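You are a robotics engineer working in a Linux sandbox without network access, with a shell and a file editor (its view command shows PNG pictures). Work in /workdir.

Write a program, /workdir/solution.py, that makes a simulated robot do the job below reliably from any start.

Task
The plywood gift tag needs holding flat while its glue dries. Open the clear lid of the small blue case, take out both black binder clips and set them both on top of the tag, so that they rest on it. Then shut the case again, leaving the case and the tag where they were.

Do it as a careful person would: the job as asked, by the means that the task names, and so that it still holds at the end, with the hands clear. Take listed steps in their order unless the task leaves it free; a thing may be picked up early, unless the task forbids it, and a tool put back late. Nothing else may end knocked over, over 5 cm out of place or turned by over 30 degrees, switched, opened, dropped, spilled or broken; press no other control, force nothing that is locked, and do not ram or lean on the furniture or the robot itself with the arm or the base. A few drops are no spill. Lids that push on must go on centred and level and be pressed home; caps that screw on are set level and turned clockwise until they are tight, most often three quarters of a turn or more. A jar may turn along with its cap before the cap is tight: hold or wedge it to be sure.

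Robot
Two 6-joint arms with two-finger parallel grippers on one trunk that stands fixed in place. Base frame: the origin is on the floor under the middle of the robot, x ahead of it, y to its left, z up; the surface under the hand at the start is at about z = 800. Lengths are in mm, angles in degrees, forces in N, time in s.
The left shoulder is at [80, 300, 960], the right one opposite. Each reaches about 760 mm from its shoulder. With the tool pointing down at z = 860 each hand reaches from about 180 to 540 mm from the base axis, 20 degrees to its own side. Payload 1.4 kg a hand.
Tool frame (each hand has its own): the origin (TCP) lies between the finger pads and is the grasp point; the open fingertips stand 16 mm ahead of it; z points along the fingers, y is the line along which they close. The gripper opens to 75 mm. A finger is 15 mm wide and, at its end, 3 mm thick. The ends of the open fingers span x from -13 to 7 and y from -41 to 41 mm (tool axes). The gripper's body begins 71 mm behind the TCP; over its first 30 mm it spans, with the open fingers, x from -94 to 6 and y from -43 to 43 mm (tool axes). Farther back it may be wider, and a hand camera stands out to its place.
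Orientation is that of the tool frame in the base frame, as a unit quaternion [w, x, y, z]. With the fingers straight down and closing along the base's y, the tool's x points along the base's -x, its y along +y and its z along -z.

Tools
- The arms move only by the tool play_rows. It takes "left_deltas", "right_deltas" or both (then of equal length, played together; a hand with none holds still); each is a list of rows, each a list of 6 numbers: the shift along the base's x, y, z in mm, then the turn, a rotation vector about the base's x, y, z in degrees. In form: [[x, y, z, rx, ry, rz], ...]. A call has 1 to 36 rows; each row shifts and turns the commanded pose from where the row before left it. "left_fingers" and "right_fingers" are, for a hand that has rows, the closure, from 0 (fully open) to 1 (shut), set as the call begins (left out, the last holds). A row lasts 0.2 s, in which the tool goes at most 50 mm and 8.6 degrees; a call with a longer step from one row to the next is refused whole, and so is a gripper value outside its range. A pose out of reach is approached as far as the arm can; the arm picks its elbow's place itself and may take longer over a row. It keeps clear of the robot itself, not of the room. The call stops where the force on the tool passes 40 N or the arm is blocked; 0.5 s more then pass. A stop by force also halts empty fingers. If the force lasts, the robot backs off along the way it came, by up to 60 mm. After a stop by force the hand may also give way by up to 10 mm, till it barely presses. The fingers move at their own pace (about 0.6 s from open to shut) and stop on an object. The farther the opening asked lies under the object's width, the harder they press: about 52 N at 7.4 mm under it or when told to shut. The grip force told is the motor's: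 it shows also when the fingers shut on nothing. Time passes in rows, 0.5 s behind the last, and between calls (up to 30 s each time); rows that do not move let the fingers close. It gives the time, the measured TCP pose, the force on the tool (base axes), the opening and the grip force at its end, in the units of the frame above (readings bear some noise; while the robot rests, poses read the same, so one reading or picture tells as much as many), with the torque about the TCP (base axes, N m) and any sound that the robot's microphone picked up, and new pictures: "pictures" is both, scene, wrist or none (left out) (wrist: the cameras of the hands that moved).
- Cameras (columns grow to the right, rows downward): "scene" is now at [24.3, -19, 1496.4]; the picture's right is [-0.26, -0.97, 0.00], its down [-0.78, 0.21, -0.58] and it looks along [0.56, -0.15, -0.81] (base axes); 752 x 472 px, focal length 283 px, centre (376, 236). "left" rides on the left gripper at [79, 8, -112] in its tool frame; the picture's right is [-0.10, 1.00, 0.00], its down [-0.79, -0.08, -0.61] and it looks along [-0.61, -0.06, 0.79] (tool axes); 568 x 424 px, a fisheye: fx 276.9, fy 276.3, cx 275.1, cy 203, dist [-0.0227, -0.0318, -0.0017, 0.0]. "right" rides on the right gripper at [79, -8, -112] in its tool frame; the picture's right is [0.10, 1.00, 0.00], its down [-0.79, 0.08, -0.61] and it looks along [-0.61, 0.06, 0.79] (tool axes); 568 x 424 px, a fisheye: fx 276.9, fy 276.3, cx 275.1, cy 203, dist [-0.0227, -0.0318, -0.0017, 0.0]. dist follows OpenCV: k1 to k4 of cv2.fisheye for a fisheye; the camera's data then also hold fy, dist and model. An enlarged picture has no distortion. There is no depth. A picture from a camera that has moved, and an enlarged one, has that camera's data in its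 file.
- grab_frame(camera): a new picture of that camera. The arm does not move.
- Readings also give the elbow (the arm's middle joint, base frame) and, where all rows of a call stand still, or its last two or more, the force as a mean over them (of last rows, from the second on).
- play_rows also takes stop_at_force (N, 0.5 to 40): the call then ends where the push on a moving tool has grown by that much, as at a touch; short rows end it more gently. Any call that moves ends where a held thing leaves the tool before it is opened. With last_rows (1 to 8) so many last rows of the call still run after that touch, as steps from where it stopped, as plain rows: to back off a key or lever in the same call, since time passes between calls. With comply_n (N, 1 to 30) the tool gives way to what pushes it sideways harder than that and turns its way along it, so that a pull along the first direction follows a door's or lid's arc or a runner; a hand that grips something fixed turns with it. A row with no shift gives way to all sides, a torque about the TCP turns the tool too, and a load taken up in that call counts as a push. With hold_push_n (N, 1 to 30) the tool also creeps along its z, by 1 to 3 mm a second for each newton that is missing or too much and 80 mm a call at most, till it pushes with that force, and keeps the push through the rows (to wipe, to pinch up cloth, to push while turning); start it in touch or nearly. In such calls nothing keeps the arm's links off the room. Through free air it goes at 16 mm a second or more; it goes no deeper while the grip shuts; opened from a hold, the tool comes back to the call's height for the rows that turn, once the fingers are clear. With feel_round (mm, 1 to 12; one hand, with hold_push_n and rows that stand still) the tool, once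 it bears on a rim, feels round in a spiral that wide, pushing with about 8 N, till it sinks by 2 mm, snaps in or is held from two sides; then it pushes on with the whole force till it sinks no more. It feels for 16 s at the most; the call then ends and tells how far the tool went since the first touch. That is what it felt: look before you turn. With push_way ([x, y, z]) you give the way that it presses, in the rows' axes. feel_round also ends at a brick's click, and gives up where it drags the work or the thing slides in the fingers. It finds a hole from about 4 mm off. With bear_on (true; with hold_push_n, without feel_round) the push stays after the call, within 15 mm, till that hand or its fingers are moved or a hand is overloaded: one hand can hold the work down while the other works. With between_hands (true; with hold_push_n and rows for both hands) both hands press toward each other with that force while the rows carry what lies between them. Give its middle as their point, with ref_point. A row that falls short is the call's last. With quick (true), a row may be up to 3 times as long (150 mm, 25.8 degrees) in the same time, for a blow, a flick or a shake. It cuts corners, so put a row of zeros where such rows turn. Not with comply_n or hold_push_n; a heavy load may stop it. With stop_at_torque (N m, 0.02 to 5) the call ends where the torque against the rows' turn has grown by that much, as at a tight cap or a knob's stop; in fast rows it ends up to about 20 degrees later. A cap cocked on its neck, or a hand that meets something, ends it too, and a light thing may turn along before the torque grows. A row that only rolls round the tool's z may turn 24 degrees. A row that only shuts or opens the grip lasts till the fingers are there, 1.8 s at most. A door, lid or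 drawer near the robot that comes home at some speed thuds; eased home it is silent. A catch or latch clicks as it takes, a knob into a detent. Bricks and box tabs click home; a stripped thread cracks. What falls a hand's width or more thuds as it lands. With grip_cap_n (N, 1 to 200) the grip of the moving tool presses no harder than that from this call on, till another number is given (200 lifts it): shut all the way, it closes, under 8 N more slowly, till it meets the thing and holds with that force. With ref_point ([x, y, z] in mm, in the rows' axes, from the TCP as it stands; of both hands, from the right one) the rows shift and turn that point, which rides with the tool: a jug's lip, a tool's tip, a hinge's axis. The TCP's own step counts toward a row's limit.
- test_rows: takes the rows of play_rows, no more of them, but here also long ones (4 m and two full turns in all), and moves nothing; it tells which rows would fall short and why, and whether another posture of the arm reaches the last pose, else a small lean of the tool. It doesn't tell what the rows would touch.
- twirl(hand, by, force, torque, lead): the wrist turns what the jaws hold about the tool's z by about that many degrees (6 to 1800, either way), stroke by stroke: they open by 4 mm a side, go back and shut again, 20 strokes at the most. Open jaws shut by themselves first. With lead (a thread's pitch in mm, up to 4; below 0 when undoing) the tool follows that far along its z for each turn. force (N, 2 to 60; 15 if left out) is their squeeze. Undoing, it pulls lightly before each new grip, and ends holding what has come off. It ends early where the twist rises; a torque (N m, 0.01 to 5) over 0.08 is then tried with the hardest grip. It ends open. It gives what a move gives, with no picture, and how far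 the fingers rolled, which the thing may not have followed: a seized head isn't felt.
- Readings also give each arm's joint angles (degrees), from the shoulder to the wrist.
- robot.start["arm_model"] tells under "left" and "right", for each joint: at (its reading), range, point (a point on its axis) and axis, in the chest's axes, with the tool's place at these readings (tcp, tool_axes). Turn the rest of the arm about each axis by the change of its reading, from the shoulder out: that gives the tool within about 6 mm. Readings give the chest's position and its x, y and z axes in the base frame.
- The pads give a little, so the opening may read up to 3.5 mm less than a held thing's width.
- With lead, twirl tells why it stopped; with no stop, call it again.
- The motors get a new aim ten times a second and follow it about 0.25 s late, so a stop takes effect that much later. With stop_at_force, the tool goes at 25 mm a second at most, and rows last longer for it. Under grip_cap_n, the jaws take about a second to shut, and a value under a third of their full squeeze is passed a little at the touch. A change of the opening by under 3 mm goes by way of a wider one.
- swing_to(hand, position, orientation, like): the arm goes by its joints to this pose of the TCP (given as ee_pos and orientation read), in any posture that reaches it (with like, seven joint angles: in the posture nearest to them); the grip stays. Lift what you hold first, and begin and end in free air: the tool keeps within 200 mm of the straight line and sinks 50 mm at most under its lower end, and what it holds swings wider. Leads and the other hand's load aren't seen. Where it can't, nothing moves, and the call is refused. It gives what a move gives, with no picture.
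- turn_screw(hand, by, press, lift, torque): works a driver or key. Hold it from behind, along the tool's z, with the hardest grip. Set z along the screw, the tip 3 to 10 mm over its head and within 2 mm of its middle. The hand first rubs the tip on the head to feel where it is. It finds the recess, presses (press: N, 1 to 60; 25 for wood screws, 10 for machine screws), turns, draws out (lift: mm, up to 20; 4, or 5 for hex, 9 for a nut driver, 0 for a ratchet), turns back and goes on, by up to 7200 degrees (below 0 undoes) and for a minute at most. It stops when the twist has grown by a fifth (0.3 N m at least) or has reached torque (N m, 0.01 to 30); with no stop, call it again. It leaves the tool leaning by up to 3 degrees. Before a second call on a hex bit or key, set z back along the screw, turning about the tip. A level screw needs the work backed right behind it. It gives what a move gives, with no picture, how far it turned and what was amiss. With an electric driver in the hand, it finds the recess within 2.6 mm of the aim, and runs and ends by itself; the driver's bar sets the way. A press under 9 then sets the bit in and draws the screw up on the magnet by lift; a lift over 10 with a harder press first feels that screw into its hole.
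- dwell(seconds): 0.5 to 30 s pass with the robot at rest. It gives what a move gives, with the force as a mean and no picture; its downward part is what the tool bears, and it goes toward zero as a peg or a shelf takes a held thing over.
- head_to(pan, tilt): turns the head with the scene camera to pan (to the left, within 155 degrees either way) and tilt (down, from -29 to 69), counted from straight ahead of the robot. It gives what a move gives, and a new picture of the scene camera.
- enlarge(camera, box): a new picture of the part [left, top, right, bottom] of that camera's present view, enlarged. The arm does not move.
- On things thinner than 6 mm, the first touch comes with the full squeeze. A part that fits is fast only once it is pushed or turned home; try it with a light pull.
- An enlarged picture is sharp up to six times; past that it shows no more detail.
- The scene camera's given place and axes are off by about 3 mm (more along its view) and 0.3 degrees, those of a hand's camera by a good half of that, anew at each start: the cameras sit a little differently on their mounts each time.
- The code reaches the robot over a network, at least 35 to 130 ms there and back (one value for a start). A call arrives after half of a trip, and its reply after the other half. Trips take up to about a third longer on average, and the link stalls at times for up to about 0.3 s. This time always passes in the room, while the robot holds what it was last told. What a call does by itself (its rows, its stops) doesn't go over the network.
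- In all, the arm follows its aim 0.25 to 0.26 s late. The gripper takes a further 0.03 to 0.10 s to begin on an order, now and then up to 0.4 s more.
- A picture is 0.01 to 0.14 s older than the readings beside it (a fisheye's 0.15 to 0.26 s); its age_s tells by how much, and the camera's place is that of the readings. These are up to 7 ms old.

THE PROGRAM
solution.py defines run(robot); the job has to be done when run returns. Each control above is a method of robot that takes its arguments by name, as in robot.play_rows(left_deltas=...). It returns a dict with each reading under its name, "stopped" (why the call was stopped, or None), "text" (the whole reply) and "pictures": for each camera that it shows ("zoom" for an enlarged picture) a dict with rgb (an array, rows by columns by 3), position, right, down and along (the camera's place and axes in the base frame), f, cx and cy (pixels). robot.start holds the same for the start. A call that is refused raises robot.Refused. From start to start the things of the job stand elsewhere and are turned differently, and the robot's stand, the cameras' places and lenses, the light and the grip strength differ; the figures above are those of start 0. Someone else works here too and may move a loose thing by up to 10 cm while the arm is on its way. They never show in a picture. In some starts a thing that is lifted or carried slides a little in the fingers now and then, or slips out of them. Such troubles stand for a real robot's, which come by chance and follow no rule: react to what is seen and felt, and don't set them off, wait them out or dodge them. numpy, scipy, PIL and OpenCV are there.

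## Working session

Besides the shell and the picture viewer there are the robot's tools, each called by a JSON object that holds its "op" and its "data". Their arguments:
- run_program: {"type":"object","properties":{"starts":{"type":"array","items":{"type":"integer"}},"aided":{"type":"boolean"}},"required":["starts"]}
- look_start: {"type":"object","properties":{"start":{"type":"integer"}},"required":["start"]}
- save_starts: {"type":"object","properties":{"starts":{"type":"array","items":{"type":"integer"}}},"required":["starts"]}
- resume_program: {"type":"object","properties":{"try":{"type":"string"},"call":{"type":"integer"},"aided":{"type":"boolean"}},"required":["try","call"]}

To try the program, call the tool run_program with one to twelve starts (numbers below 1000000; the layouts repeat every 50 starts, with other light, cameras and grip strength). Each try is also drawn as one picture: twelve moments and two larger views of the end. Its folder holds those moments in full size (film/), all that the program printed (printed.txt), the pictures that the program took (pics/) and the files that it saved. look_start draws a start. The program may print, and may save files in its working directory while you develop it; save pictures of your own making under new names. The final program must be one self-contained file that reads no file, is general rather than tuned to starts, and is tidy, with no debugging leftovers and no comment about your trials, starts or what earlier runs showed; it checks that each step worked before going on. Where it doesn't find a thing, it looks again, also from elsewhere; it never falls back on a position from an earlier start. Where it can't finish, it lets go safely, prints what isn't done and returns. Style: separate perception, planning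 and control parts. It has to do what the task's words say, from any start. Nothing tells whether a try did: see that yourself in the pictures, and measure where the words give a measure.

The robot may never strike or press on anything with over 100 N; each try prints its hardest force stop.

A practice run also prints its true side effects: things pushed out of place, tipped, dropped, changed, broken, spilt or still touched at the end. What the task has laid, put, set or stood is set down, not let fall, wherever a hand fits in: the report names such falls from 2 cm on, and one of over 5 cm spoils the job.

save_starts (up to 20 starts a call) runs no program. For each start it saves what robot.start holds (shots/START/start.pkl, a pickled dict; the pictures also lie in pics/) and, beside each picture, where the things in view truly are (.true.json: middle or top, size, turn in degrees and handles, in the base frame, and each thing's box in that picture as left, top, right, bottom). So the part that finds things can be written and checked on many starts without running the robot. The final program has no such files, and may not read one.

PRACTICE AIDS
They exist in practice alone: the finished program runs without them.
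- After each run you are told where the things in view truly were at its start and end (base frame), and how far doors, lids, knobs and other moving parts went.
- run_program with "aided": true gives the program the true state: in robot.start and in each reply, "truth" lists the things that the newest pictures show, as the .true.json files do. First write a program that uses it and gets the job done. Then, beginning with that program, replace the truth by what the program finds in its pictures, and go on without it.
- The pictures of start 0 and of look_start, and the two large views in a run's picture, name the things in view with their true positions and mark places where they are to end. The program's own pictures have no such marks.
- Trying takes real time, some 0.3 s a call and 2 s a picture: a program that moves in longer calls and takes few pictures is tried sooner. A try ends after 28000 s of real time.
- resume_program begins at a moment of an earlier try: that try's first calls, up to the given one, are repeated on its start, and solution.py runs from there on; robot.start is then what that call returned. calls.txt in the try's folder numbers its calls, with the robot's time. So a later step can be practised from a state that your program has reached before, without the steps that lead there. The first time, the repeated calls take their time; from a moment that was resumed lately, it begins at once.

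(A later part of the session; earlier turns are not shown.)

```bash
cd /workdir/dev; cat p1_geom.py p2_things.py p3_percept.py
```

```text
from bisect import bisect_left
from contextlib import suppress
from dataclasses import dataclass, replace
from itertools import islice

import cv2
import numpy as np
from scipy.optimize import least_squares, nnls
from scipy.spatial.transform import Rotation

# ---------------------------------------------------------------- geometry

TABLE = 800.0


class Trouble(Exception):
    """A step could not be done."""


class Lost(Exception):
    """A thing could not be found."""


def pose(rotation, position):
    T = np.eye(4)
    T[:3, :3] = rotation
    T[:3, 3] = position
    return T


def turn(vector):
    """Rotation matrix of a rotation vector in radians."""
    return cv2.Rodrigues(np.asarray(vector, float))[0]


def turn_between(A, B):
    """Rotation vector, in base axes, that turns pose A into pose B."""
    return Rotation.from_matrix(B[:3, :3] @ A[:3, :3].T).as_rotvec()


def apply(T, points):
    return np.asarray(points, float) @ T[:3, :3].T + T[:3, 3]


def inverse(T):
    return pose(T[:3, :3].T, -T[:3, :3].T @ T[:3, 3])


def shifted(T, shift):
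    return pose(T[:3, :3], T[:3, 3] + shift)


def flat(x, y, yaw, z=TABLE):
    """Pose of a thing that lies flat; yaw in degrees."""
    return pose(turn([0, 0, np.radians(yaw)]), [x, y, z])


def yaw_of(T):
    return np.degrees(np.arctan2(T[1, 0], T[0, 0]))


def wrap(degrees):
    return (degrees + 180) % 360 - 180


def blend(A, B, share):
    return pose(turn(share * turn_between(A, B)) @ A[:3, :3], A[:3, 3] + share * (B[:3, 3] - A[:3, 3]))


def tool_pose(position, yaw, pitch, point=(0, 0, 0), roll=0):
    """The tool heading along yaw, leaning forward by pitch and rolled about itself, with its point at position."""
    R = Rotation.from_euler("ZYZ", [yaw, 180 - pitch, roll], degrees=True).as_matrix()
    return pose(R, np.asarray(position, float) - R @ np.asarray(point, float))


def lattice(*values):
    """All combinations of the values, one a row."""
    return np.stack(np.meshgrid(*values, indexing="ij"), -1).reshape(-1, len(values)).astype(float)


class Chain:
    """Kinematics of one arm, in radians and in the base frame."""

    def __init__(self, start, hand):
        model = start["arm_model"][hand]
        self.used = [i for i, axis in enumerate(model["axis"]) if np.any(axis)]
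        chest = pose(np.array(start["chest axes"]).T, start["chest position"])
        self.rest = np.radians(np.array(model["at"])[self.used])
        self.limits = np.radians(np.array(model["range"])[self.used])
        self.points = apply(chest, np.array(model["point"])[self.used])
        axes = np.array(model["axis"])[self.used] @ chest[:3, :3].T
        self.axes = axes / np.linalg.norm(axes, axis=1, keepdims=True)
        self.tool = chest @ pose(Rotation.from_matrix(np.array(model["tool_axes"]).T).as_matrix(), model["tcp"])

    def links(self, q):
        """The tool's pose, and a point and the direction of each joint's axis."""
        T, points, axes = np.eye(4), [], []
        for point, axis, angle in zip(self.points, self.axes, q - self.rest):
            points.append(apply(T, point))
            axes.append(T[:3, :3] @ axis)
            R = turn(axis * angle)
            T = T @ pose(R, point - R @ point)
        return T @ self.tool, np.array(points), np.array(axes)

    def forward(self, q):
        return self.links(q)[0]

    def levers(self, q):
        """How the tool's position changes with each joint."""
        T, points, axes = self.links(q)
        return np.cross(axes, T[:3, 3] - points).T

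    def solve(self, goal, q=None):
        """Joint angles that reach the pose, or None."""
        q = self.rest if q is None else q
        weight = np.array([1, 1, 1, 200, 200, 200.0])
        for _ in range(30):
            T, points, axes = self.links(q)
            miss = weight * np.r_[goal[:3, 3] - T[:3, 3], turn_between(T, goal)]
            if np.linalg.norm(miss) < 0.02:
                return q
            J = weight[:, None] * np.vstack([np.cross(axes, T[:3, 3] - points).T, axes.T])
            step = np.linalg.solve(J.T @ J + 25 * np.eye(len(q)), J.T @ miss)
            q = q + step * min(1, 0.4 / np.abs(step).max())
        return None

    def room(self, q):
        """Degrees left to the nearest joint limit; less with the elbow near straight, where the arm sways."""
        spare = np.degrees(np.minimum(q - self.limits[:, 0], self.limits[:, 1] - q)).min()
        return min(spare, (np.degrees(q[2]) - 28) / 2.5)


class TrueChain:
    """Where the tool truly is at given joint readings: an offset in each joint, and a shift of the whole."""

    def __init__(self, chain):
        self.chain = chain
        self.sightings, self.fault, self.leftover = [], np.zeros(9), (np.eye(3), np.zeros(3))

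    def modelled(self, joints, fault):
        return shifted(self.chain.forward(joints + fault[:6]), fault[6:])

    def pose_at(self, joints):
        T = self.modelled(joints, self.fault)
        return pose(self.leftover[0] @ T[:3, :3], T[:3, 3] + self.leftover[1])

    def joints_for(self, goal, near=None, room=2):
        """The joint readings at which the tool stands at the goal, with room degrees to spare; or None."""
        T = pose(self.leftover[0].T @ goal[:3, :3], goal[:3, 3] - self.leftover[1] - self.fault[6:])
        joints = self.chain.solve(T, (self.chain.rest if near is None else near) + self.fault[:6])
        return None if joints is None or self.chain.room(joints - self.fault[:6]) < room else joints - self.fault[:6]

    def learn(self, joints, seen):
        """Takes in where the tool was seen to stand at these readings."""
        self.sightings.append((joints, seen))

        def misses(fault):
            pairs = [(self.modelled(q, fault), T) for q, T in self.sightings[-12:]]
            return np.r_[np.ravel([np.r_[T[:3, 3] - M[:3, 3], 200 * turn_between(M, T)] for M, T in pairs]),
                         fault[:6] / np.radians([0.7, 0.7, 1, 3, 3, 3]), fault[6:] / 15]

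        self.fault = least_squares(misses, self.fault, loss="soft_l1", x_scale=[0.01] * 6 + [3] * 3).x
        model = self.modelled(joints, self.fault)
        self.leftover = (turn(turn_between(model, seen)), seen[:3, 3] - model[:3, 3])


# ---------------------------------------------------------------- the things' shapes
# Each thing's frame has its origin under its middle, on what it stands on.

UP = (0, 0, 1)


class Wireframe:
    """Points along a thing's edges, from lines of corners, each with the normal of the face it borders."""

    def __init__(self, lines, spacing):
        rows = []
        for corners, normal in lines:
            corners = np.array(corners, float)
            for a, b in zip(corners, corners[1:]):
                length = np.linalg.norm(b - a)
                count = max(1, round(length / spacing))
                rows += [(a + (b - a) * (k + 0.5) / count, (b - a) / length, normal) for k in range(count)]
        self.points, self.directions, self.normals = np.array(rows).transpose(1, 0, 2)


def prism(corners, height):
    """Edge lines of an upright prism over corners given anticlockwise."""
    sides = list(zip(corners, corners[1:] + corners[:1]))
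    return [([(*a, height), (*b, height)], UP) for a, b in sides] + [
        ([(*a, height), (*a, 0), (*b, 0), (*b, height)], (b[1] - a[1], a[0] - b[0], 0)) for a, b in sides]


def rectangle(x, y):
    return [(-x, -y), (x, -y), (x, y), (-x, y)]


# The case: x runs from the tab toward the hinge.
CASE_X, CASE_Y, CASE_Z, CASE_WALL = 45.0, 60.0, 30.0, 2.2
CASE_BODY = lattice((-CASE_X, CASE_X), (-CASE_Y, CASE_Y), (0, CASE_Z))
CASE_MOUTH = lattice((CASE_WALL - CASE_X, CASE_X - CASE_WALL), (CASE_WALL - CASE_Y, CASE_Y - CASE_WALL), (CASE_Z,))
CASE_EDGES = Wireframe(prism(rectangle(CASE_X, CASE_Y), CASE_Z)
                       + prism(rectangle(CASE_X - CASE_WALL, CASE_Y - CASE_WALL), CASE_Z)[:4], 4)
HINGE = np.array([46.0, 0.0, 31.0])
HINGE_BAR = np.array([HINGE + [2.5 * np.cos(a), y, 2.5 * np.sin(a)]
                      for a in np.arange(0, 6.28, 0.785) for y in (-50, 50)])
LID_LENGTH, TAB_END, TAB_WIDTH = 91.0, 99.2, 32.0
TAB_EDGES = Wireframe([([(-45, 16, 32), (-53.2, 16, 32), (-53.2, -16, 32), (-45, -16, 32)], UP)], 1)

# A clip: x runs from its spine toward the wire handles; it lies on the spine's edge and the handles' tip.
CLIP_WIDTH = 32.0
SPINE_TOP, SPINE_FOOT, PLATE_END, JAW = (-25.1, 16.3), (-26.9, 0.7), (-9.8, 14.6), (-5.7, 6.5)
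HANDLE = [(-5.7, 12, 7), (-1, 5.5, 6.3), (21, 6, 3.8), (24.3, 3, 3.5)]


def clip_line(*corners):
    return [(x, side * CLIP_WIDTH / 2, z) for (x, z), side in corners]


CLIP_EDGES = Wireframe(
    [(clip_line((SPINE_TOP, 1), (PLATE_END, 1), (PLATE_END, -1), (SPINE_TOP, -1), (SPINE_TOP, 1)), UP),
     (clip_line((SPINE_TOP, 1), (SPINE_FOOT, 1), (SPINE_FOOT, -1), (SPINE_TOP, -1)), (-1, 0, 0.1)),
     (clip_line((JAW, 1), (JAW, -1)), (0.9, 0, 0.4)),
     (HANDLE + [(x, -y, z) for x, y, z in HANDLE[::-1]], UP)]
    + [(clip_line((SPINE_TOP, s), (JAW, s), (SPINE_FOOT, s)), (0, s, 0)) for s in (1, -1)], 2)
CLIP_PLATE = np.array([-17.5, 0, 15.5])
CLIP_UNDERSIDE = np.vstack([lattice(np.linspace(-27, -6, 5), np.linspace(-16, 16, 7), [0]),
                            lattice(np.linspace(-1, 25, 6), (-6, 6), [0])])
CLIP_SOLID = np.vstack([CLIP_EDGES.points, CLIP_UNDERSIDE])

# The tag: x runs toward the end with the hole.
TAG_Z = 3.0
TAG_CORNERS = [(-42, -24), (32, -24), (42, -14), (42, 14), (32, 24), (-42, 24)]
TAG_EDGES = Wireframe([(line, normal) for line, normal in prism(TAG_CORNERS, TAG_Z)[:6]]
                      + [(line[1:3], normal) for line, normal in prism(TAG_CORNERS, TAG_Z)[6:]]
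                      + [([(33 + 2.5 * np.cos(a), 2.5 * np.sin(a), TAG_Z) for a in np.linspace(0, 6.28, 9)], UP)], 3)


# The hand, in the tool frame.
FULL_OPENING = 75.0
TIP = (0, 0, 16)
HOUSING = np.vstack([lattice(np.linspace(-94, 6, 8), np.linspace(-43, 43, 7), (-71, -101)),
                     lattice(np.linspace(61, 97, 4), np.linspace(-26, 26, 5), (-94, -130))])


def finger(opening, side):
    """Points on both faces of a finger."""
    return np.array([(x, side * (opening / 2 + y), TIP[2] - back)
                     for back in (0, 4, 8, 13, 18, 24, 30, 38, 48, 60, 75)
                     for x in np.linspace(-5.5 - 1.07 * back, 6, 3 + min(back, 30) // 4)
                     for y in (0, np.interp(back, (0, 27, 75), (2.6, 7, 24)))])


def hand_points(opening):
    return np.vstack([finger(opening, 1), finger(opening, -1), HOUSING])


@dataclass
class Scene:
    """The poses of the things, and the lid's angle."""

    case: np.ndarray
    lid: float
    tag: np.ndarray
    clips: list


def lid_point(case, angle, radius, across=0.0):
    """The point of the lid at that distance from the hinge."""
    angle = np.radians(angle)
    return apply(case, HINGE + [-radius * np.cos(angle), across, radius * np.sin(angle)])


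def off_tag(points):
    """How far points, given in the tag's frame, lie outside its outline; negative inside."""
    x, y = points[..., 0], np.abs(points[..., 1])
    return np.max([np.abs(x) - 42, y - 24, (x + y - 56) / np.sqrt(2)], 0)


def in_case(case, points):
    return (np.abs(apply(inverse(case), points)[..., :2]) < (CASE_X, CASE_Y)).all(-1)


def ground(case, tag, points):
    """The height of what a thing at these points would lie on."""
    return TABLE + 2.0 * in_case(case, points) + TAG_Z * (off_tag(apply(inverse(tag), points)) < 0)


# ---------------------------------------------------------------- perception: cameras


class View:
    """A picture with its camera."""

    def __init__(self, picture, advance=0.0):
        self.rgb = np.asarray(picture["rgb"]).astype(np.float32)
        self.focal = np.array([picture["f"], picture.get("fy", picture["f"])])
        self.centre = np.array([picture["cx"], picture["cy"]]) - 0.5
        self.dist = picture["dist"] if picture.get("model") == "fisheye" else None
        axes = np.array([picture["right"], picture["down"], picture["along"]]).T
        self.pose = pose(Rotation.from_matrix(axes).as_matrix(), picture["position"] + advance * axes[:, 2])

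    def bend(self, angle):
        return angle * np.polyval([*self.dist[::-1], 1], angle ** 2)

    def project(self, points, camera=None):
        local = apply(inverse(self.pose if camera is None else camera), points)
        across, depth = local[..., :2], local[..., 2:]
        if self.dist is None:
            return self.centre + self.focal * across / np.maximum(depth, 1e-3)
        radius = np.linalg.norm(across, axis=-1, keepdims=True) + 1e-9
        return self.centre + self.focal * across / radius * self.bend(np.minimum(np.arctan2(radius, depth), 1.35))

    def rays(self, pixels):
        """Unit rays through pixels, in camera axes."""
        across = (np.asarray(pixels, float) - self.centre) / self.focal
        radius = np.linalg.norm(across, axis=-1, keepdims=True) + 1e-9
        if self.dist is None:
            angle = np.arctan(radius)
        else:
            angles = np.linspace(0, 1.3, 400)
            angle = np.interp(radius, self.bend(angles), angles)
        return np.concatenate([np.sin(angle) * across / radius, np.cos(angle)], -1)

    def on_plane(self, pixels, z):
        rays = self.rays(pixels) @ self.pose[:3, :3].T
        return self.pose[:3, 3] + rays * (z - self.pose[2, 3]) / np.minimum(rays[..., 2:], -1e-3)

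    def sample(self, image, points, border=cv2.BORDER_CONSTANT):
        """The image's values at a two-dimensional array of points in space."""
        pixels = self.project(points).astype(np.float32)
        return cv2.remap(image, pixels[..., 0], pixels[..., 1], cv2.INTER_LINEAR, borderMode=border)

    def cover(self, points, grow=0):
        """Mask of the convex solid with these corners."""
        mask = np.zeros(self.rgb.shape[:2], np.uint8)
        hull = cv2.convexHull(np.clip(self.project(points) * 16, -1e6, 1e6).astype(np.int32))
        cv2.fillConvexPoly(mask, hull, 1, shift=4)
        return (widen(mask, grow) if grow else mask) > 0


def blur(image, sigma):
    return cv2.GaussianBlur(image.astype(np.float32), (0, 0), sigma)


def widen(mask, pixels):
    """The mask grown by so many pixels, or shrunk if they are negative."""
    disc = cv2.getStructuringElement(cv2.MORPH_ELLIPSE, (2 * abs(pixels) + 1,) * 2)
    return (cv2.dilate if pixels > 0 else cv2.erode)(mask.astype(np.uint8), disc) > 0


def blueness(rgb):
    smooth = blur(rgb, 0.8)
    return (smooth[..., 2] - smooth[..., 0]) / (smooth[..., 2] + smooth[..., 0] + 10)


def blobs(mask, least):
    """The connected parts of a mask with at least so many pixels, largest first."""
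    _, labels, stats, _ = cv2.connectedComponentsWithStats(mask.astype(np.uint8), connectivity=4)
    areas = stats[1:, cv2.CC_STAT_AREA]
    return [labels == k + 1 for k in np.argsort(-areas) if areas[k] >= least]


def outline(mask):
    """Pixels on the outer border of a mask."""
    contours, _ = cv2.findContours(mask.astype(np.uint8), cv2.RETR_EXTERNAL, cv2.CHAIN_APPROX_NONE)
    return max(contours, key=len)[:, 0].astype(float)


def outside_of(corners, pixels):
    """How far pixels lie outside the convex hull of the corners; negative inside."""
    hull = corners[cv2.convexHull(corners.astype(np.float32), returnPoints=False)[:, 0]]
    sides = np.roll(hull, -1, 0) - hull
    normals = sides[:, ::-1] * [1, -1] / (np.linalg.norm(sides, axis=1, keepdims=True) + 1e-9)
    return (pixels @ normals.T - (hull * normals).sum(1)).max(1)


def edge_pixels(image, corners, reach):
    """Where the image falls most steeply going outward across the convex hull of the corners."""
    hull = corners[cv2.convexHull(corners.astype(np.float32), returnPoints=False)[:, 0]]
    offsets, found = np.arange(-reach, reach + 0.1, 0.25), []
    for a, b in zip(hull, np.roll(hull, -1, 0)):
        length = np.linalg.norm(b - a)
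        if length < 12:
            continue
        along = (b - a) / length
        normal = along[::-1] * [1, -1]
        stops = a + np.arange(4, length - 3, 3)[:, None] * along
        grid = (stops[:, None] + offsets[:, None] * normal).astype(np.float32)
        profiles = cv2.remap(image, grid[..., 0], grid[..., 1], cv2.INTER_CUBIC, borderMode=cv2.BORDER_REPLICATE)
        fall = -np.gradient(cv2.GaussianBlur(profiles, (0, 0), 2.5, sigmaY=0.8), axis=1)
        found.append(stops + offsets[fall.argmax(1), None] * normal)
    return np.vstack(found)


# ---------------------------------------------------------------- perception: where a hand truly is


def wood_mask(rgb):
    smooth = blur(rgb, 1.0) + 1
    light = smooth.sum(2)
    mask = (smooth[..., 0] > 1.12 * smooth[..., 2]) & (smooth[..., 0] > smooth[..., 1]) & (light > 90)
    return mask & (light > 0.45 * np.median(light[mask])) if mask.any() else mask


def masked_blur(image, mask, sigma):
    return blur(image * mask, sigma) / (blur(mask, sigma) + 1e-3)


def grain(image, mask):
    return np.clip(masked_blur(image, mask, 0.8) - masked_blur(image, mask, 4), -0.04, 0.04) * mask


def log_light(rgb):
    return np.log(rgb.sum(2) + 20)


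class TableMap:
    """The table's wood grain from above; a hand camera is located by matching its picture to it."""

    LOW, HIGH, STEP = np.array([230.0, -440.0]), np.array([730.0, 400.0]), 0.5
    PASSES = ((45, 28, 18, (12, 8, 6, 4, 3, 2, 1.5, 1, 1)), (10, 20, 16, (2, 1.5, 1, 0.7, 0.5)),
              (4, 16, 14, (1, 0.7, 0.5, 0.4)), (3, 16, 14, (0.5, 0.4, 0.3, 0.3)))

    def __init__(self, views):
        x, y = np.meshgrid(*[np.arange(a, b, self.STEP) for a, b in zip(self.LOW, self.HIGH)], indexing="ij")
        points = np.stack([x, y, np.full(x.shape, TABLE)], -1)
        total, weights = np.zeros(x.shape, np.float32), np.zeros(x.shape, np.float32)
        for view in views:
            mask = widen(wood_mask(view.rgb), -3)
            mask[[0, -1]] = mask[:, [0, -1]] = False
            light = log_light(view.rgb)
            weight = view.sample(np.minimum(cv2.distanceTransform(mask.astype(np.uint8), cv2.DIST_L2, 3), 10), points)
            total += weight * view.sample(light - masked_blur(light, mask, 20), points)
            weights += weight
        self.image = total / (weights + 1e-6)
        self.known = (weights > 0.5).astype(np.uint8)

    def render(self, rays, camera):
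        """What a camera would see of the map, where that is known, and the points it sees."""
        rays = rays @ camera[:3, :3].T
        points = camera[:3, 3] + rays * (TABLE - camera[2, 3]) / np.minimum(rays[..., 2:], -0.05)
        rows, columns = np.moveaxis(((points[..., :2] - self.LOW) / self.STEP).astype(np.float32), -1, 0)
        fine = [cv2.resize(cells, None, fx=2, fy=2) for cells in (columns, rows)]
        image = cv2.resize(cv2.remap(self.image, *fine, cv2.INTER_LINEAR), rows.shape[::-1],
                           interpolation=cv2.INTER_AREA)
        known = (cv2.remap(self.known, columns, rows, cv2.INTER_NEAREST) > 0) & (rays[..., 2] < -0.22)
        return image, known, points

    def matches(self, rays, camera, seen, visible, reach, half, stride):
        """Table points, the pixels where the picture shows them, and how sharply in each direction."""
        image, known, points = self.render(rays, camera)
        expected, padded, found = grain(image, known), np.pad(seen, reach), []
        for y in range(half, image.shape[0] - half, stride):
            for x in range(half, image.shape[1] - half, stride):
                patch = np.s_[y - half:y + half + 1, x - half:x + half + 1]
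                if not known[y, x] or known[patch].mean() < 0.7 or visible[patch].mean() < 0.5:
                    continue
                window = padded[y - half:y + half + 1 + 2 * reach, x - half:x + half + 1 + 2 * reach]
                scores = cv2.matchTemplate(window, expected[patch], cv2.TM_CCORR_NORMED)
                _, best, _, (i, j) = cv2.minMaxLoc(scores)
                if best < 0.35 or not (0 < i < 2 * reach and 0 < j < 2 * reach):
                    continue
                n = scores[j - 1:j + 2, i - 1:i + 2].astype(float)
                slope = np.array([n[1, 2] - n[1, 0], n[2, 1] - n[0, 1]]) / 2
                mixed = (n[0, 2] + n[2, 0] - n[2, 2] - n[0, 0]) / 4
                curves, axes = np.linalg.eigh([[2 * best - n[1, 2] - n[1, 0], mixed],
                                               [mixed, 2 * best - n[2, 1] - n[0, 1]]])
                curves = np.maximum(curves, 1e-3)
                pixel = np.array([x + i - reach, y + j - reach]) + np.clip(axes @ (axes.T @ slope / curves), -1, 1)
                found.append((points[y, x], pixel, (axes * np.sqrt(curves * best / (1.02 - best))).T))
        return [np.array(column) for column in zip(*found)]

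    def locate(self, view, guess):
        """The camera's true pose, and the number of patches that agree on it."""
        height, width = view.rgb.shape[:2]
        rays = view.rays(np.stack(np.meshgrid(np.arange(width), np.arange(height)), -1))
        visible = widen(wood_mask(view.rgb), -2)
        seen = grain(log_light(view.rgb), visible)
        trust = np.diag(np.array([15, 15, 15, 0.08, 0.08, 0.08]) ** -2.0)
        steps = np.diag([0.1] * 3 + [1e-3] * 3)

        def nudged(T, change):
            return pose(turn(change[3:]) @ T[:3, :3], T[:3, 3] + change[:3])

        camera, agreeing = guess, 0
        for reach, half, stride, tolerances in self.PASSES:
            found = self.matches(rays, camera, seen, visible, reach, half, stride)
            if not found:
                return guess, 0
            points, pixels, sharpness = found
            for tolerance in tolerances:
                now = view.project(points, camera)
                J = np.stack([(view.project(points, nudged(camera, s)) - now) / s.sum() for s in steps], -1)
                J = sharpness @ J / tolerance
                miss = np.einsum("nij,nj->ni", sharpness, pixels - now) / tolerance
                weights = (1 + (miss ** 2).sum(1)) ** -2
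                back = np.r_[guess[:3, 3] - camera[:3, 3], turn_between(camera, guess)]
                camera = nudged(camera, np.linalg.solve(np.einsum("n,nik,nil->kl", weights, J, J) + trust,
                                                        np.einsum("n,nik,ni->k", weights, J, miss) + trust @ back))
                agreeing = weights.sum()
        return camera, agreeing


TIP_X, TIP_Z, TIP_HALF = 7.0, 13.8, 0.9


def fingertip(view, tool, side, opening):
    """Pixel of one fingertip's corner, or None."""
    y, z = np.meshgrid(np.arange(-10, 10, 0.1) + side * (opening / 2 + TIP_HALF), np.arange(0, 30, 0.1))
    light = view.sample(view.rgb.sum(2), apply(tool, np.stack([np.full(y.shape, TIP_X), y, z], -1)))
    dark, bright = np.percentile(light[:30], 10), np.median(light[-60:])
    fingers = [part for part in blobs(light < (dark + bright) / 2, 1000) if part[0].any()]
    if not fingers or bright < 1.6 * dark:
        return None
    end = np.nonzero(fingers[0].sum(1) >= 12)[0].max()
    if not 40 < end < len(z) - 40:
        return None
    shaft = np.s_[end - 30:end - 10]
    return view.project(apply(tool, [TIP_X, y[shaft][fingers[0][shaft]].mean(), z[end, 0]]))


def camera_mount(view, tool, opening):
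    """The hand camera's pose in the tool frame, set right by where it sees the open fingertips; or None."""
    pixels = [fingertip(view, tool, side, opening) for side in (1, -1)]
    if any(pixel is None for pixel in pixels):
        return None
    tips = np.array([[TIP_X, side * (opening / 2 + TIP_HALF), TIP_Z] for side in (1, -1)])
    given = inverse(tool) @ view.pose
    fit = least_squares(lambda shift: (view.project(tips, shifted(given, shift)) - pixels).ravel(), np.zeros(3))
    return shifted(given, fit.x) if np.abs(fit.fun).max() < 1.5 and np.linalg.norm(fit.x) < 13 else None


# ---------------------------------------------------------------- perception: the case


def spot_cases(view):
    """Rough poses of blue things of the case's size, likeliest first."""
    spots = []
    for part in blobs(widen(widen(blueness(view.rgb) > 0.03, 2), -2), 250):
        points = view.on_plane(outline(part), TABLE + CASE_Z / 2)[:, :2]
        (x, y), (a, b), angle = cv2.minAreaRect(points.astype(np.float32))
        misfit = abs(max(a, b) - 2 * CASE_Y - 5) + abs(min(a, b) - 2 * CASE_X - 18)
        if misfit < 60 and 200 < x < 750 and abs(y) < 450:
            spots.append((misfit, flat(x, y, (angle + (90 if a > b else 0) + 90) % 180 - 90)))
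    return [spot for _, spot in sorted(spots, key=lambda entry: entry[0])]


def fit_case(view, guess, fit_distance=False):
    """The case's pose by its blue outline, and how much nearer the camera is than it says; or None."""
    expected = view.cover(apply(guess, CASE_BODY))
    blue = blueness(view.rgb)
    parts = blobs(widen(widen(blue > 0.4 * np.median(blue[~expected]), 2), -2), 0.15 * expected.sum())
    if not parts:
        return None
    border = outline(max(parts, key=lambda part: (part & expected).sum()))

    def corners(x, solid):
        camera = shifted(view.pose, x[3] * view.pose[:3, 2]) if len(x) > 3 else view.pose
        return view.project(apply(flat(*x[:3]), solid), camera)

    def misses(x, pixels):
        return np.min([outside_of(corners(x, solid), pixels) for solid in (CASE_BODY, HINGE_BAR)], 0)

    x = np.array([guess[0, 3], guess[1, 3], yaw_of(guess)])
    for tolerance in (15, 4):
        x = least_squares(misses, x, loss="cauchy", f_scale=tolerance, args=(border,)).x
    x = np.r_[x, 0.0] if fit_distance else x
    for reach in (6, 3):
        edges = edge_pixels(-view.rgb.sum(2), corners(x, CASE_MOUTH), reach)
        x = least_squares(lambda x: outside_of(corners(x, CASE_MOUTH), edges), x, loss="cauchy", f_scale=0.5).x
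    if (np.abs(misses(x, border)) < 3).sum() < 0.55 * len(outline(expected)):
        return None
    return flat(*x[:3]), (x[3] if fit_distance else 0.0)
```

```bash
cd /workdir/dev; cat p4_find.py
```

```text
# ---------------------------------------------------------------- perception: fitting things by their edges


class Edges:
    """The edges in a view, less what some solids hide, for telling how well a thing's wireframe lies on them."""

    def __init__(self, view, near, solids=(), margin=3):
        self.view = view
        self.scale = np.linalg.norm(np.subtract(*view.project([near, near + view.pose[:3, 0]])))
        light = np.log(blur(view.rgb, 0.8) + 20)
        gy, gx = np.gradient(light, axis=(0, 1))
        xx, yy, xy = (gx * gx).mean(2), (gy * gy).mean(2), (gx * gy).mean(2)
        seen = ~np.any([np.zeros(xx.shape, bool), *(view.cover(solid, margin) for solid in solids)], 0)
        field = np.dstack([yy - xx, -2 * xy]) / (xx + yy + 0.03 ** 2)[..., None]
        field = np.dstack([field * seen[..., None], seen])
        self.coarse, self.fine = blur(field, 1.1 * self.scale), blur(field, 0.3 * self.scale)

    def agreement(self, points, directions, weights, field):
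        """For each row of points, how well edges run through them in these directions: 1 at best."""
        run = self.view.project(points + directions) - self.view.project(points)
        angle = 2 * np.arctan2(run[..., 1], run[..., 0])
        values = self.view.sample(field, points)
        along = values[..., 0] * np.cos(angle) + values[..., 1] * np.sin(angle)
        return (along * weights).sum(1) / np.maximum((values[..., 2] * weights).sum(1), 0.4 * weights.sum(1))

    def scores(self, frame, places, field):
        """The agreement of a wireframe at places, given as rows of x, y, z, yaw."""
        result = []
        for part in np.array_split(places, 1 + len(places) // 2000):
            R = Rotation.from_euler("z", part[:, 3:], degrees=True).as_matrix().transpose(0, 2, 1)
            points = frame.points @ R + part[:, None, :3]
            facing = ((self.view.pose[:3, 3] - points) * (frame.normals @ R)).sum(2) > 0
            result.append(self.agreement(points, frame.directions @ R, facing, field))
        return np.concatenate(result)

    def polish(self, frame, place):
        """The best pose close to a place, and its score."""
        degree = np.degrees(1 / np.linalg.norm(frame.points[:, :2], axis=1).max())
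        for step, field in ((0.8, self.coarse), (0.5, self.fine), (0.2, self.fine)):
            offsets = step * np.arange(-2, 3)
            places = place + lattice(offsets, offsets, [0], degree * offsets)
            scores = self.scores(frame, places, field)
            place = places[scores.argmax()]
        return flat(*place[[0, 1, 3, 2]]), scores.max()

    def fit(self, frame, guess, reach=8, turns=(-6, -3, 0, 3, 6)):
        """The best pose within reach of a guess, and its score."""
        offsets = np.arange(-reach, reach + 0.1, 1.5)
        places = np.r_[guess[:3, 3], yaw_of(guess)] + lattice(offsets, offsets, [0], turns)
        return self.polish(frame, places[self.scores(frame, places, self.coarse).argmax()])


# ---------------------------------------------------------------- perception: lid, tag and clips


def near_walls(view, case):
    """The walls of the case that hide some of its inside."""
    camera = apply(inverse(case), view.pose[:3, 3])
    return [apply(case, np.vstack([solid[side * solid[:, axis] > 0] for solid in (CASE_BODY, CASE_MOUTH)]))
            for axis, half in enumerate((CASE_X, CASE_Y)) for side in (1, -1) if side * camera[axis] > half]


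def lid_angle(view, case):
    """The lid's angle, by where its blue tab is seen."""
    angles = np.arange(50, 123, 0.5)
    middle, half = (LID_LENGTH + TAB_END) / 2, TAB_WIDTH / 2
    across = np.r_[np.linspace(3 - half, half - 3, 8), half + np.arange(4, 12, 2), -half - np.arange(4, 12, 2)]
    blue = view.sample(blueness(view.rgb), np.array([[lid_point(case, a, middle, y) for y in across] for a in angles]))
    inside = np.sort(blue[:, :8])[:, 1]
    contrast = (inside - np.maximum(blue[:, 8:12].mean(1), blue[:, 12:].mean(1))) * (inside > 0)
    if contrast.max() > 0.12:
        peak = (contrast > 0.5 * contrast.max()) & (np.abs(angles - angles[contrast.argmax()]) < 7)
        return angles[peak].mean()
    if Edges(view, case[:3, 3]).fit(TAB_EDGES, case, 0, [0])[1] > 0.4:
        return 0.0
    # The tab neither stands out nor lies on the case: it is seen end on, against the hinge.
    x, _, z = apply(inverse(case), view.pose[:3, 3]) - HINGE
    return np.degrees(np.arctan2(z, -x)) + 2


def spot_tag(view, low, high):
    """The tag's rough pose within a stretch of table, by its yellower hue, and how much of it shows."""
    step, half = 2.0, np.arange(-56, 57, 2.0)
    cells = np.stack(np.meshgrid(*[np.arange(a - 56, b + 57, step) for a, b in zip(low, high)], [TABLE + TAG_Z],
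                                 indexing="ij"), -1)[:, :, 0]
    wood = widen(wood_mask(view.rgb), -1)
    hue = masked_blur(np.log(view.rgb + 5) @ [-0.68, 1, -0.32], wood, 1.5)
    seen = view.sample(wood.astype(np.float32), cells) > 0.9
    hue = view.sample(hue, cells)
    around = masked_blur(hue, seen, 30)
    around = masked_blur(hue, seen & (hue < around + 0.012), 25)
    evidence = (np.clip((hue - around) / 0.032, 0, 1) * 2 - 1) * seen
    best = (0, None)
    for yaw in range(0, 360, 5):
        off = off_tag(apply(flat(0, 0, -yaw), lattice(half, half, [0]))).reshape(len(half), -1)
        shape = (off < 0).astype(np.float32)
        scores = cv2.matchTemplate(evidence.astype(np.float32), shape, cv2.TM_CCORR)
        scores -= cv2.matchTemplate(np.maximum(evidence, 0).astype(np.float32),
                                    ((off > 2) & (off < 8)).astype(np.float32), cv2.TM_CCORR)
        i, j = np.unravel_index(scores.argmax(), scores.shape)
        if scores[i, j] / shape.sum() > best[0]:
            best = (scores[i, j] / shape.sum(), flat(low[0] + step * i, low[1] + step * j, yaw))
    return best[::-1]


def fit_tag(edges, *guesses):
    """The tag's pose, whichever way round it lies, and its score."""
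    fits = [edges.fit(TAG_EDGES, guess @ flat(0, 0, yaw, 0), 4.5) for guess in guesses for yaw in (0, 180)]
    return max(fits, key=lambda fit: fit[1])


def find_clips(view, low, high, case, tag):
    """Poses and scores of the likeliest clips in a stretch of table, sought around small grey patches."""
    edges = Edges(view, case[:3, 3], near_walls(view, case), 2)
    xs, ys = np.arange(low[0], high[0], 2.0), np.arange(low[1], high[1], 2.0)
    cells = lattice(xs, ys, [TABLE]).reshape(len(xs), len(ys), 3)
    cells[..., 2] = ground(case, tag, cells)
    blue = blueness(view.rgb)
    grey = np.abs(blue - 0.25 * np.median(blue[wood_mask(view.rgb)])) < 0.11
    grey = widen(grey, -round(2 * edges.scale)) & ~widen(widen(grey, -round(22 * edges.scale)), round(24 * edges.scale))
    cells = cells[view.sample(grey.astype(np.float32), cells + [0, 0, CLIP_PLATE[2]]) > 0.5]
    if not len(cells):
        return []
    places = np.vstack([np.c_[cells - apply(flat(0, 0, yaw, 0), CLIP_PLATE * [1, 1, 0]), np.full(len(cells), yaw)]
                        for yaw in range(0, 360, 8)])
    scores, plates, found = edges.scores(CLIP_EDGES, places, edges.coarse), np.tile(cells[:, :2], (45, 1)), []
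    for _ in range(4):
        near = np.linalg.norm(plates - plates[scores.argmax()], axis=1) < 16
        rivals = np.argsort(-np.where(near, scores, -1))[:6]
        clip, score = max([edges.polish(CLIP_EDGES, places[k]) for k in rivals], key=lambda fit: fit[1])
        if all(np.linalg.norm(apply(clip, CLIP_PLATE) - apply(other, CLIP_PLATE)) > 15 for other, _ in found):
            found.append((clip, score))
        scores[near] = -1
    return sorted(found, key=lambda fit: -fit[1])


def held_sag(edges, clip):
    """How much lower than the given pose a held clip hangs, having slid and tipped in the fingers; and the score."""
    frame, middle, view = CLIP_EDGES, CLIP_PLATE * [1, 1, 0.5], edges.view
    points, body = apply(clip, frame.points), frame.points[:, 0] < JAW[0]
    seen = ((view.pose[:3, 3] - points) * (frame.normals @ clip[:3, :3].T)).sum(1) > 0
    seen &= body | (outside_of(view.project(points[body]), view.project(points)) > 0)
    slides = lattice((-1.5, 0, 1.5), (-0.6, 0, 0.6), np.arange(-9, 5, 0.5), range(-4, 16, 2))
    R = Rotation.from_euler("y", slides[:, 3:], degrees=True).as_matrix().transpose(0, 2, 1)
    points = apply(clip, (frame.points[seen] - middle) @ R + middle + slides[:, None, :3])
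    scores = edges.agreement(points, frame.directions[seen] @ R @ clip[:3, :3].T, np.ones(points.shape[:2]), edges.fine)
    best = (scores - np.abs(slides) @ [0.005, 0, 0.007, 0.009]).argmax()
    return max(0.0, -((CLIP_UNDERSIDE - middle) @ R[best] + middle + slides[best, :3])[:, 2].min()), scores[best]


class Tabletop:
    """Where the table is free, by an overview. Bare spots have nothing but well-lit wood around them."""

    def __init__(self, view):
        wood, light = wood_mask(view.rgb), blur(view.rgb.sum(2), 2)
        lit = (wood & (light > 0.65 * np.median(light[wood]))).astype(np.float32)
        spots = lattice(np.arange(300, 620, 20), np.arange(-260, 260, 20), [TABLE])
        self.bare = spots[view.sample(lit, spots[:, None] + lattice(*[np.arange(-36, 37, 6)] * 2, [0])).mean(1) > 0.97]
        self.view, self.covered = view, widen(widen(~wood, -18), 21).astype(np.float32)

    def free(self, points):
        """Whether no large thing, such as a mat, lies at these points."""
        return self.view.sample(self.covered, points[None]).max() < 0.5


class Eyes:
    """Takes the pictures and tells what they show."""

    HEADS = ((0, 56), (-18, 50), (18, 62))
    LOW, HIGH = np.array([270.0, -360.0]), np.array([690.0, 300.0])
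    TAG_SCORE, CLIP_SCORE, CASE_SCORE = 0.45, 0.5, 0.35

    def __init__(self, robot):
        self.robot, self.advance, self.mounts = robot, 0.0, {}
        self.picture = self.table = None

    def zoom(self, points):
        scene = View(self.picture, self.advance)
        pixels = np.clip(scene.project(points), 0, scene.rgb.shape[1::-1])
        box = [int(value) for value in (*pixels.min(0), *pixels.max(0))]
        return View(self.robot.enlarge(camera="scene", box=box)["pictures"]["zoom"], self.advance)

    def overview(self):
        return self.zoom(lattice(*zip(self.LOW, self.HIGH), [TABLE]))

    def calibrate(self, hand, tool, opening):
        """Finds how a hand's camera sits, by its view of the open fingertips."""
        view = View(self.robot.enlarge(camera=hand, box=[175, 125, 380, 215])["pictures"]["zoom"])
        mount = camera_mount(view, tool, opening)
        self.mounts[hand] = inverse(tool) @ view.pose if mount is None else mount

    def survey(self, attempt):
        """Turns the head, sets the picture's scale by the case, and maps the table."""
        pan, tilt = self.HEADS[attempt % len(self.HEADS)]
        self.picture = self.robot.head_to(pan=pan, tilt=tilt)["pictures"]["scene"]
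        self.advance = 0.0
        for guess in spot_cases(View(self.picture))[:2]:
            fit = fit_case(self.zoom(apply(guess, lattice((-70, 70), (-90, 90), (0, 32)))), guess, True)
            if fit:
                self.advance = float(np.clip(fit[1], -15, 15))
                break
        self.table = TableMap([self.zoom(lattice(xs, ys, [TABLE]))
                               for xs in ((270, 490), (480, 700)) for ys in ((-380, -10), (-10, 350))])

    def examine(self, case, tag, others):
        """The scene by one enlarged picture around where things are thought to be; or None."""
        points = np.vstack([apply(case, lattice((-70, 105), (-80, 80), [0])),
                            apply(case, lattice((10, 100), (-30, 30), [135]))]
                           + [thing[:3, 3] + lattice((-65, 65), (-65, 65), [0]) for thing in [tag, *others]])
        view = self.zoom(points)
        fit = fit_case(view, case)
        if not fit:
            return None
        case = fit[0]
        guess, _ = spot_tag(view, tag[:2, 3] - 30, tag[:2, 3] + 30)
        guesses = [tag] if guess is None else [guess, tag]
        clips = find_clips(view, points.min(0), points.max(0), case, guesses[0])
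        clips = [clip for clip, score in clips[:2] if score > self.CLIP_SCORE]
        edges = Edges(view, case[:3, 3], [apply(clip, CLIP_SOLID) for clip in clips], 2)
        tag, score = fit_tag(edges, *guesses)
        return Scene(case, lid_angle(view, case), tag, clips) if score > self.TAG_SCORE else None

    def look(self, last=None, others=()):
        """The scene: sought first where things were last seen, then all over the table. None if it is not found."""
        scene = last and self.examine(last.case, last.tag, [*last.clips, *others])
        if scene and len(scene.clips) == 2:
            return scene
        view = self.overview()
        cases, (tag, _) = spot_cases(view), spot_tag(view, self.LOW, self.HIGH)
        if not cases or tag is None:
            return scene
        clips = find_clips(view, self.LOW, self.HIGH, cases[0], tag)
        return self.examine(cases[0], tag, [clip for clip, score in clips[:2] if score > 0.3]) or scene

    def locate(self, hand, guess, picture=None):
        """A hand's view from its true place, and the tool's true pose or None if the table does not tell it."""
        view = View(picture or self.robot.grab_frame(camera=hand)["pictures"][hand])
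        camera, agreeing = self.table.locate(view, guess @ self.mounts[hand])
        view.pose = camera if agreeing > 40 else guess @ self.mounts[hand]
        return view, camera @ inverse(self.mounts[hand]) if agreeing > 40 else None

    def sag(self, hand, tool, opening, held):
        """How far the clip in a hand hangs below its given pose in the tool frame; None if it is not made out."""
        view = View(self.robot.enlarge(camera=hand, box=[205, 110, 345, 240])["pictures"]["zoom"])
        view.pose = pose(tool[:3, :3].T @ view.pose[:3, :3], self.mounts[hand][:3, 3])
        sag, score = held_sag(Edges(view, held[:3, 3], [finger(opening, side) for side in (1, -1)], 0), held)
        return sag if score > 0.33 else None

    def hand_solids(self, hand, view, opening, held=None):
        """The fingers in a hand's view, and the clip that they hold."""
        solids = [finger(opening, side) for side in (1, -1)] + ([] if held is None else [apply(held, CLIP_SOLID)])
        return [apply(view.pose @ inverse(self.mounts[hand]), solid) for solid in solids]
```

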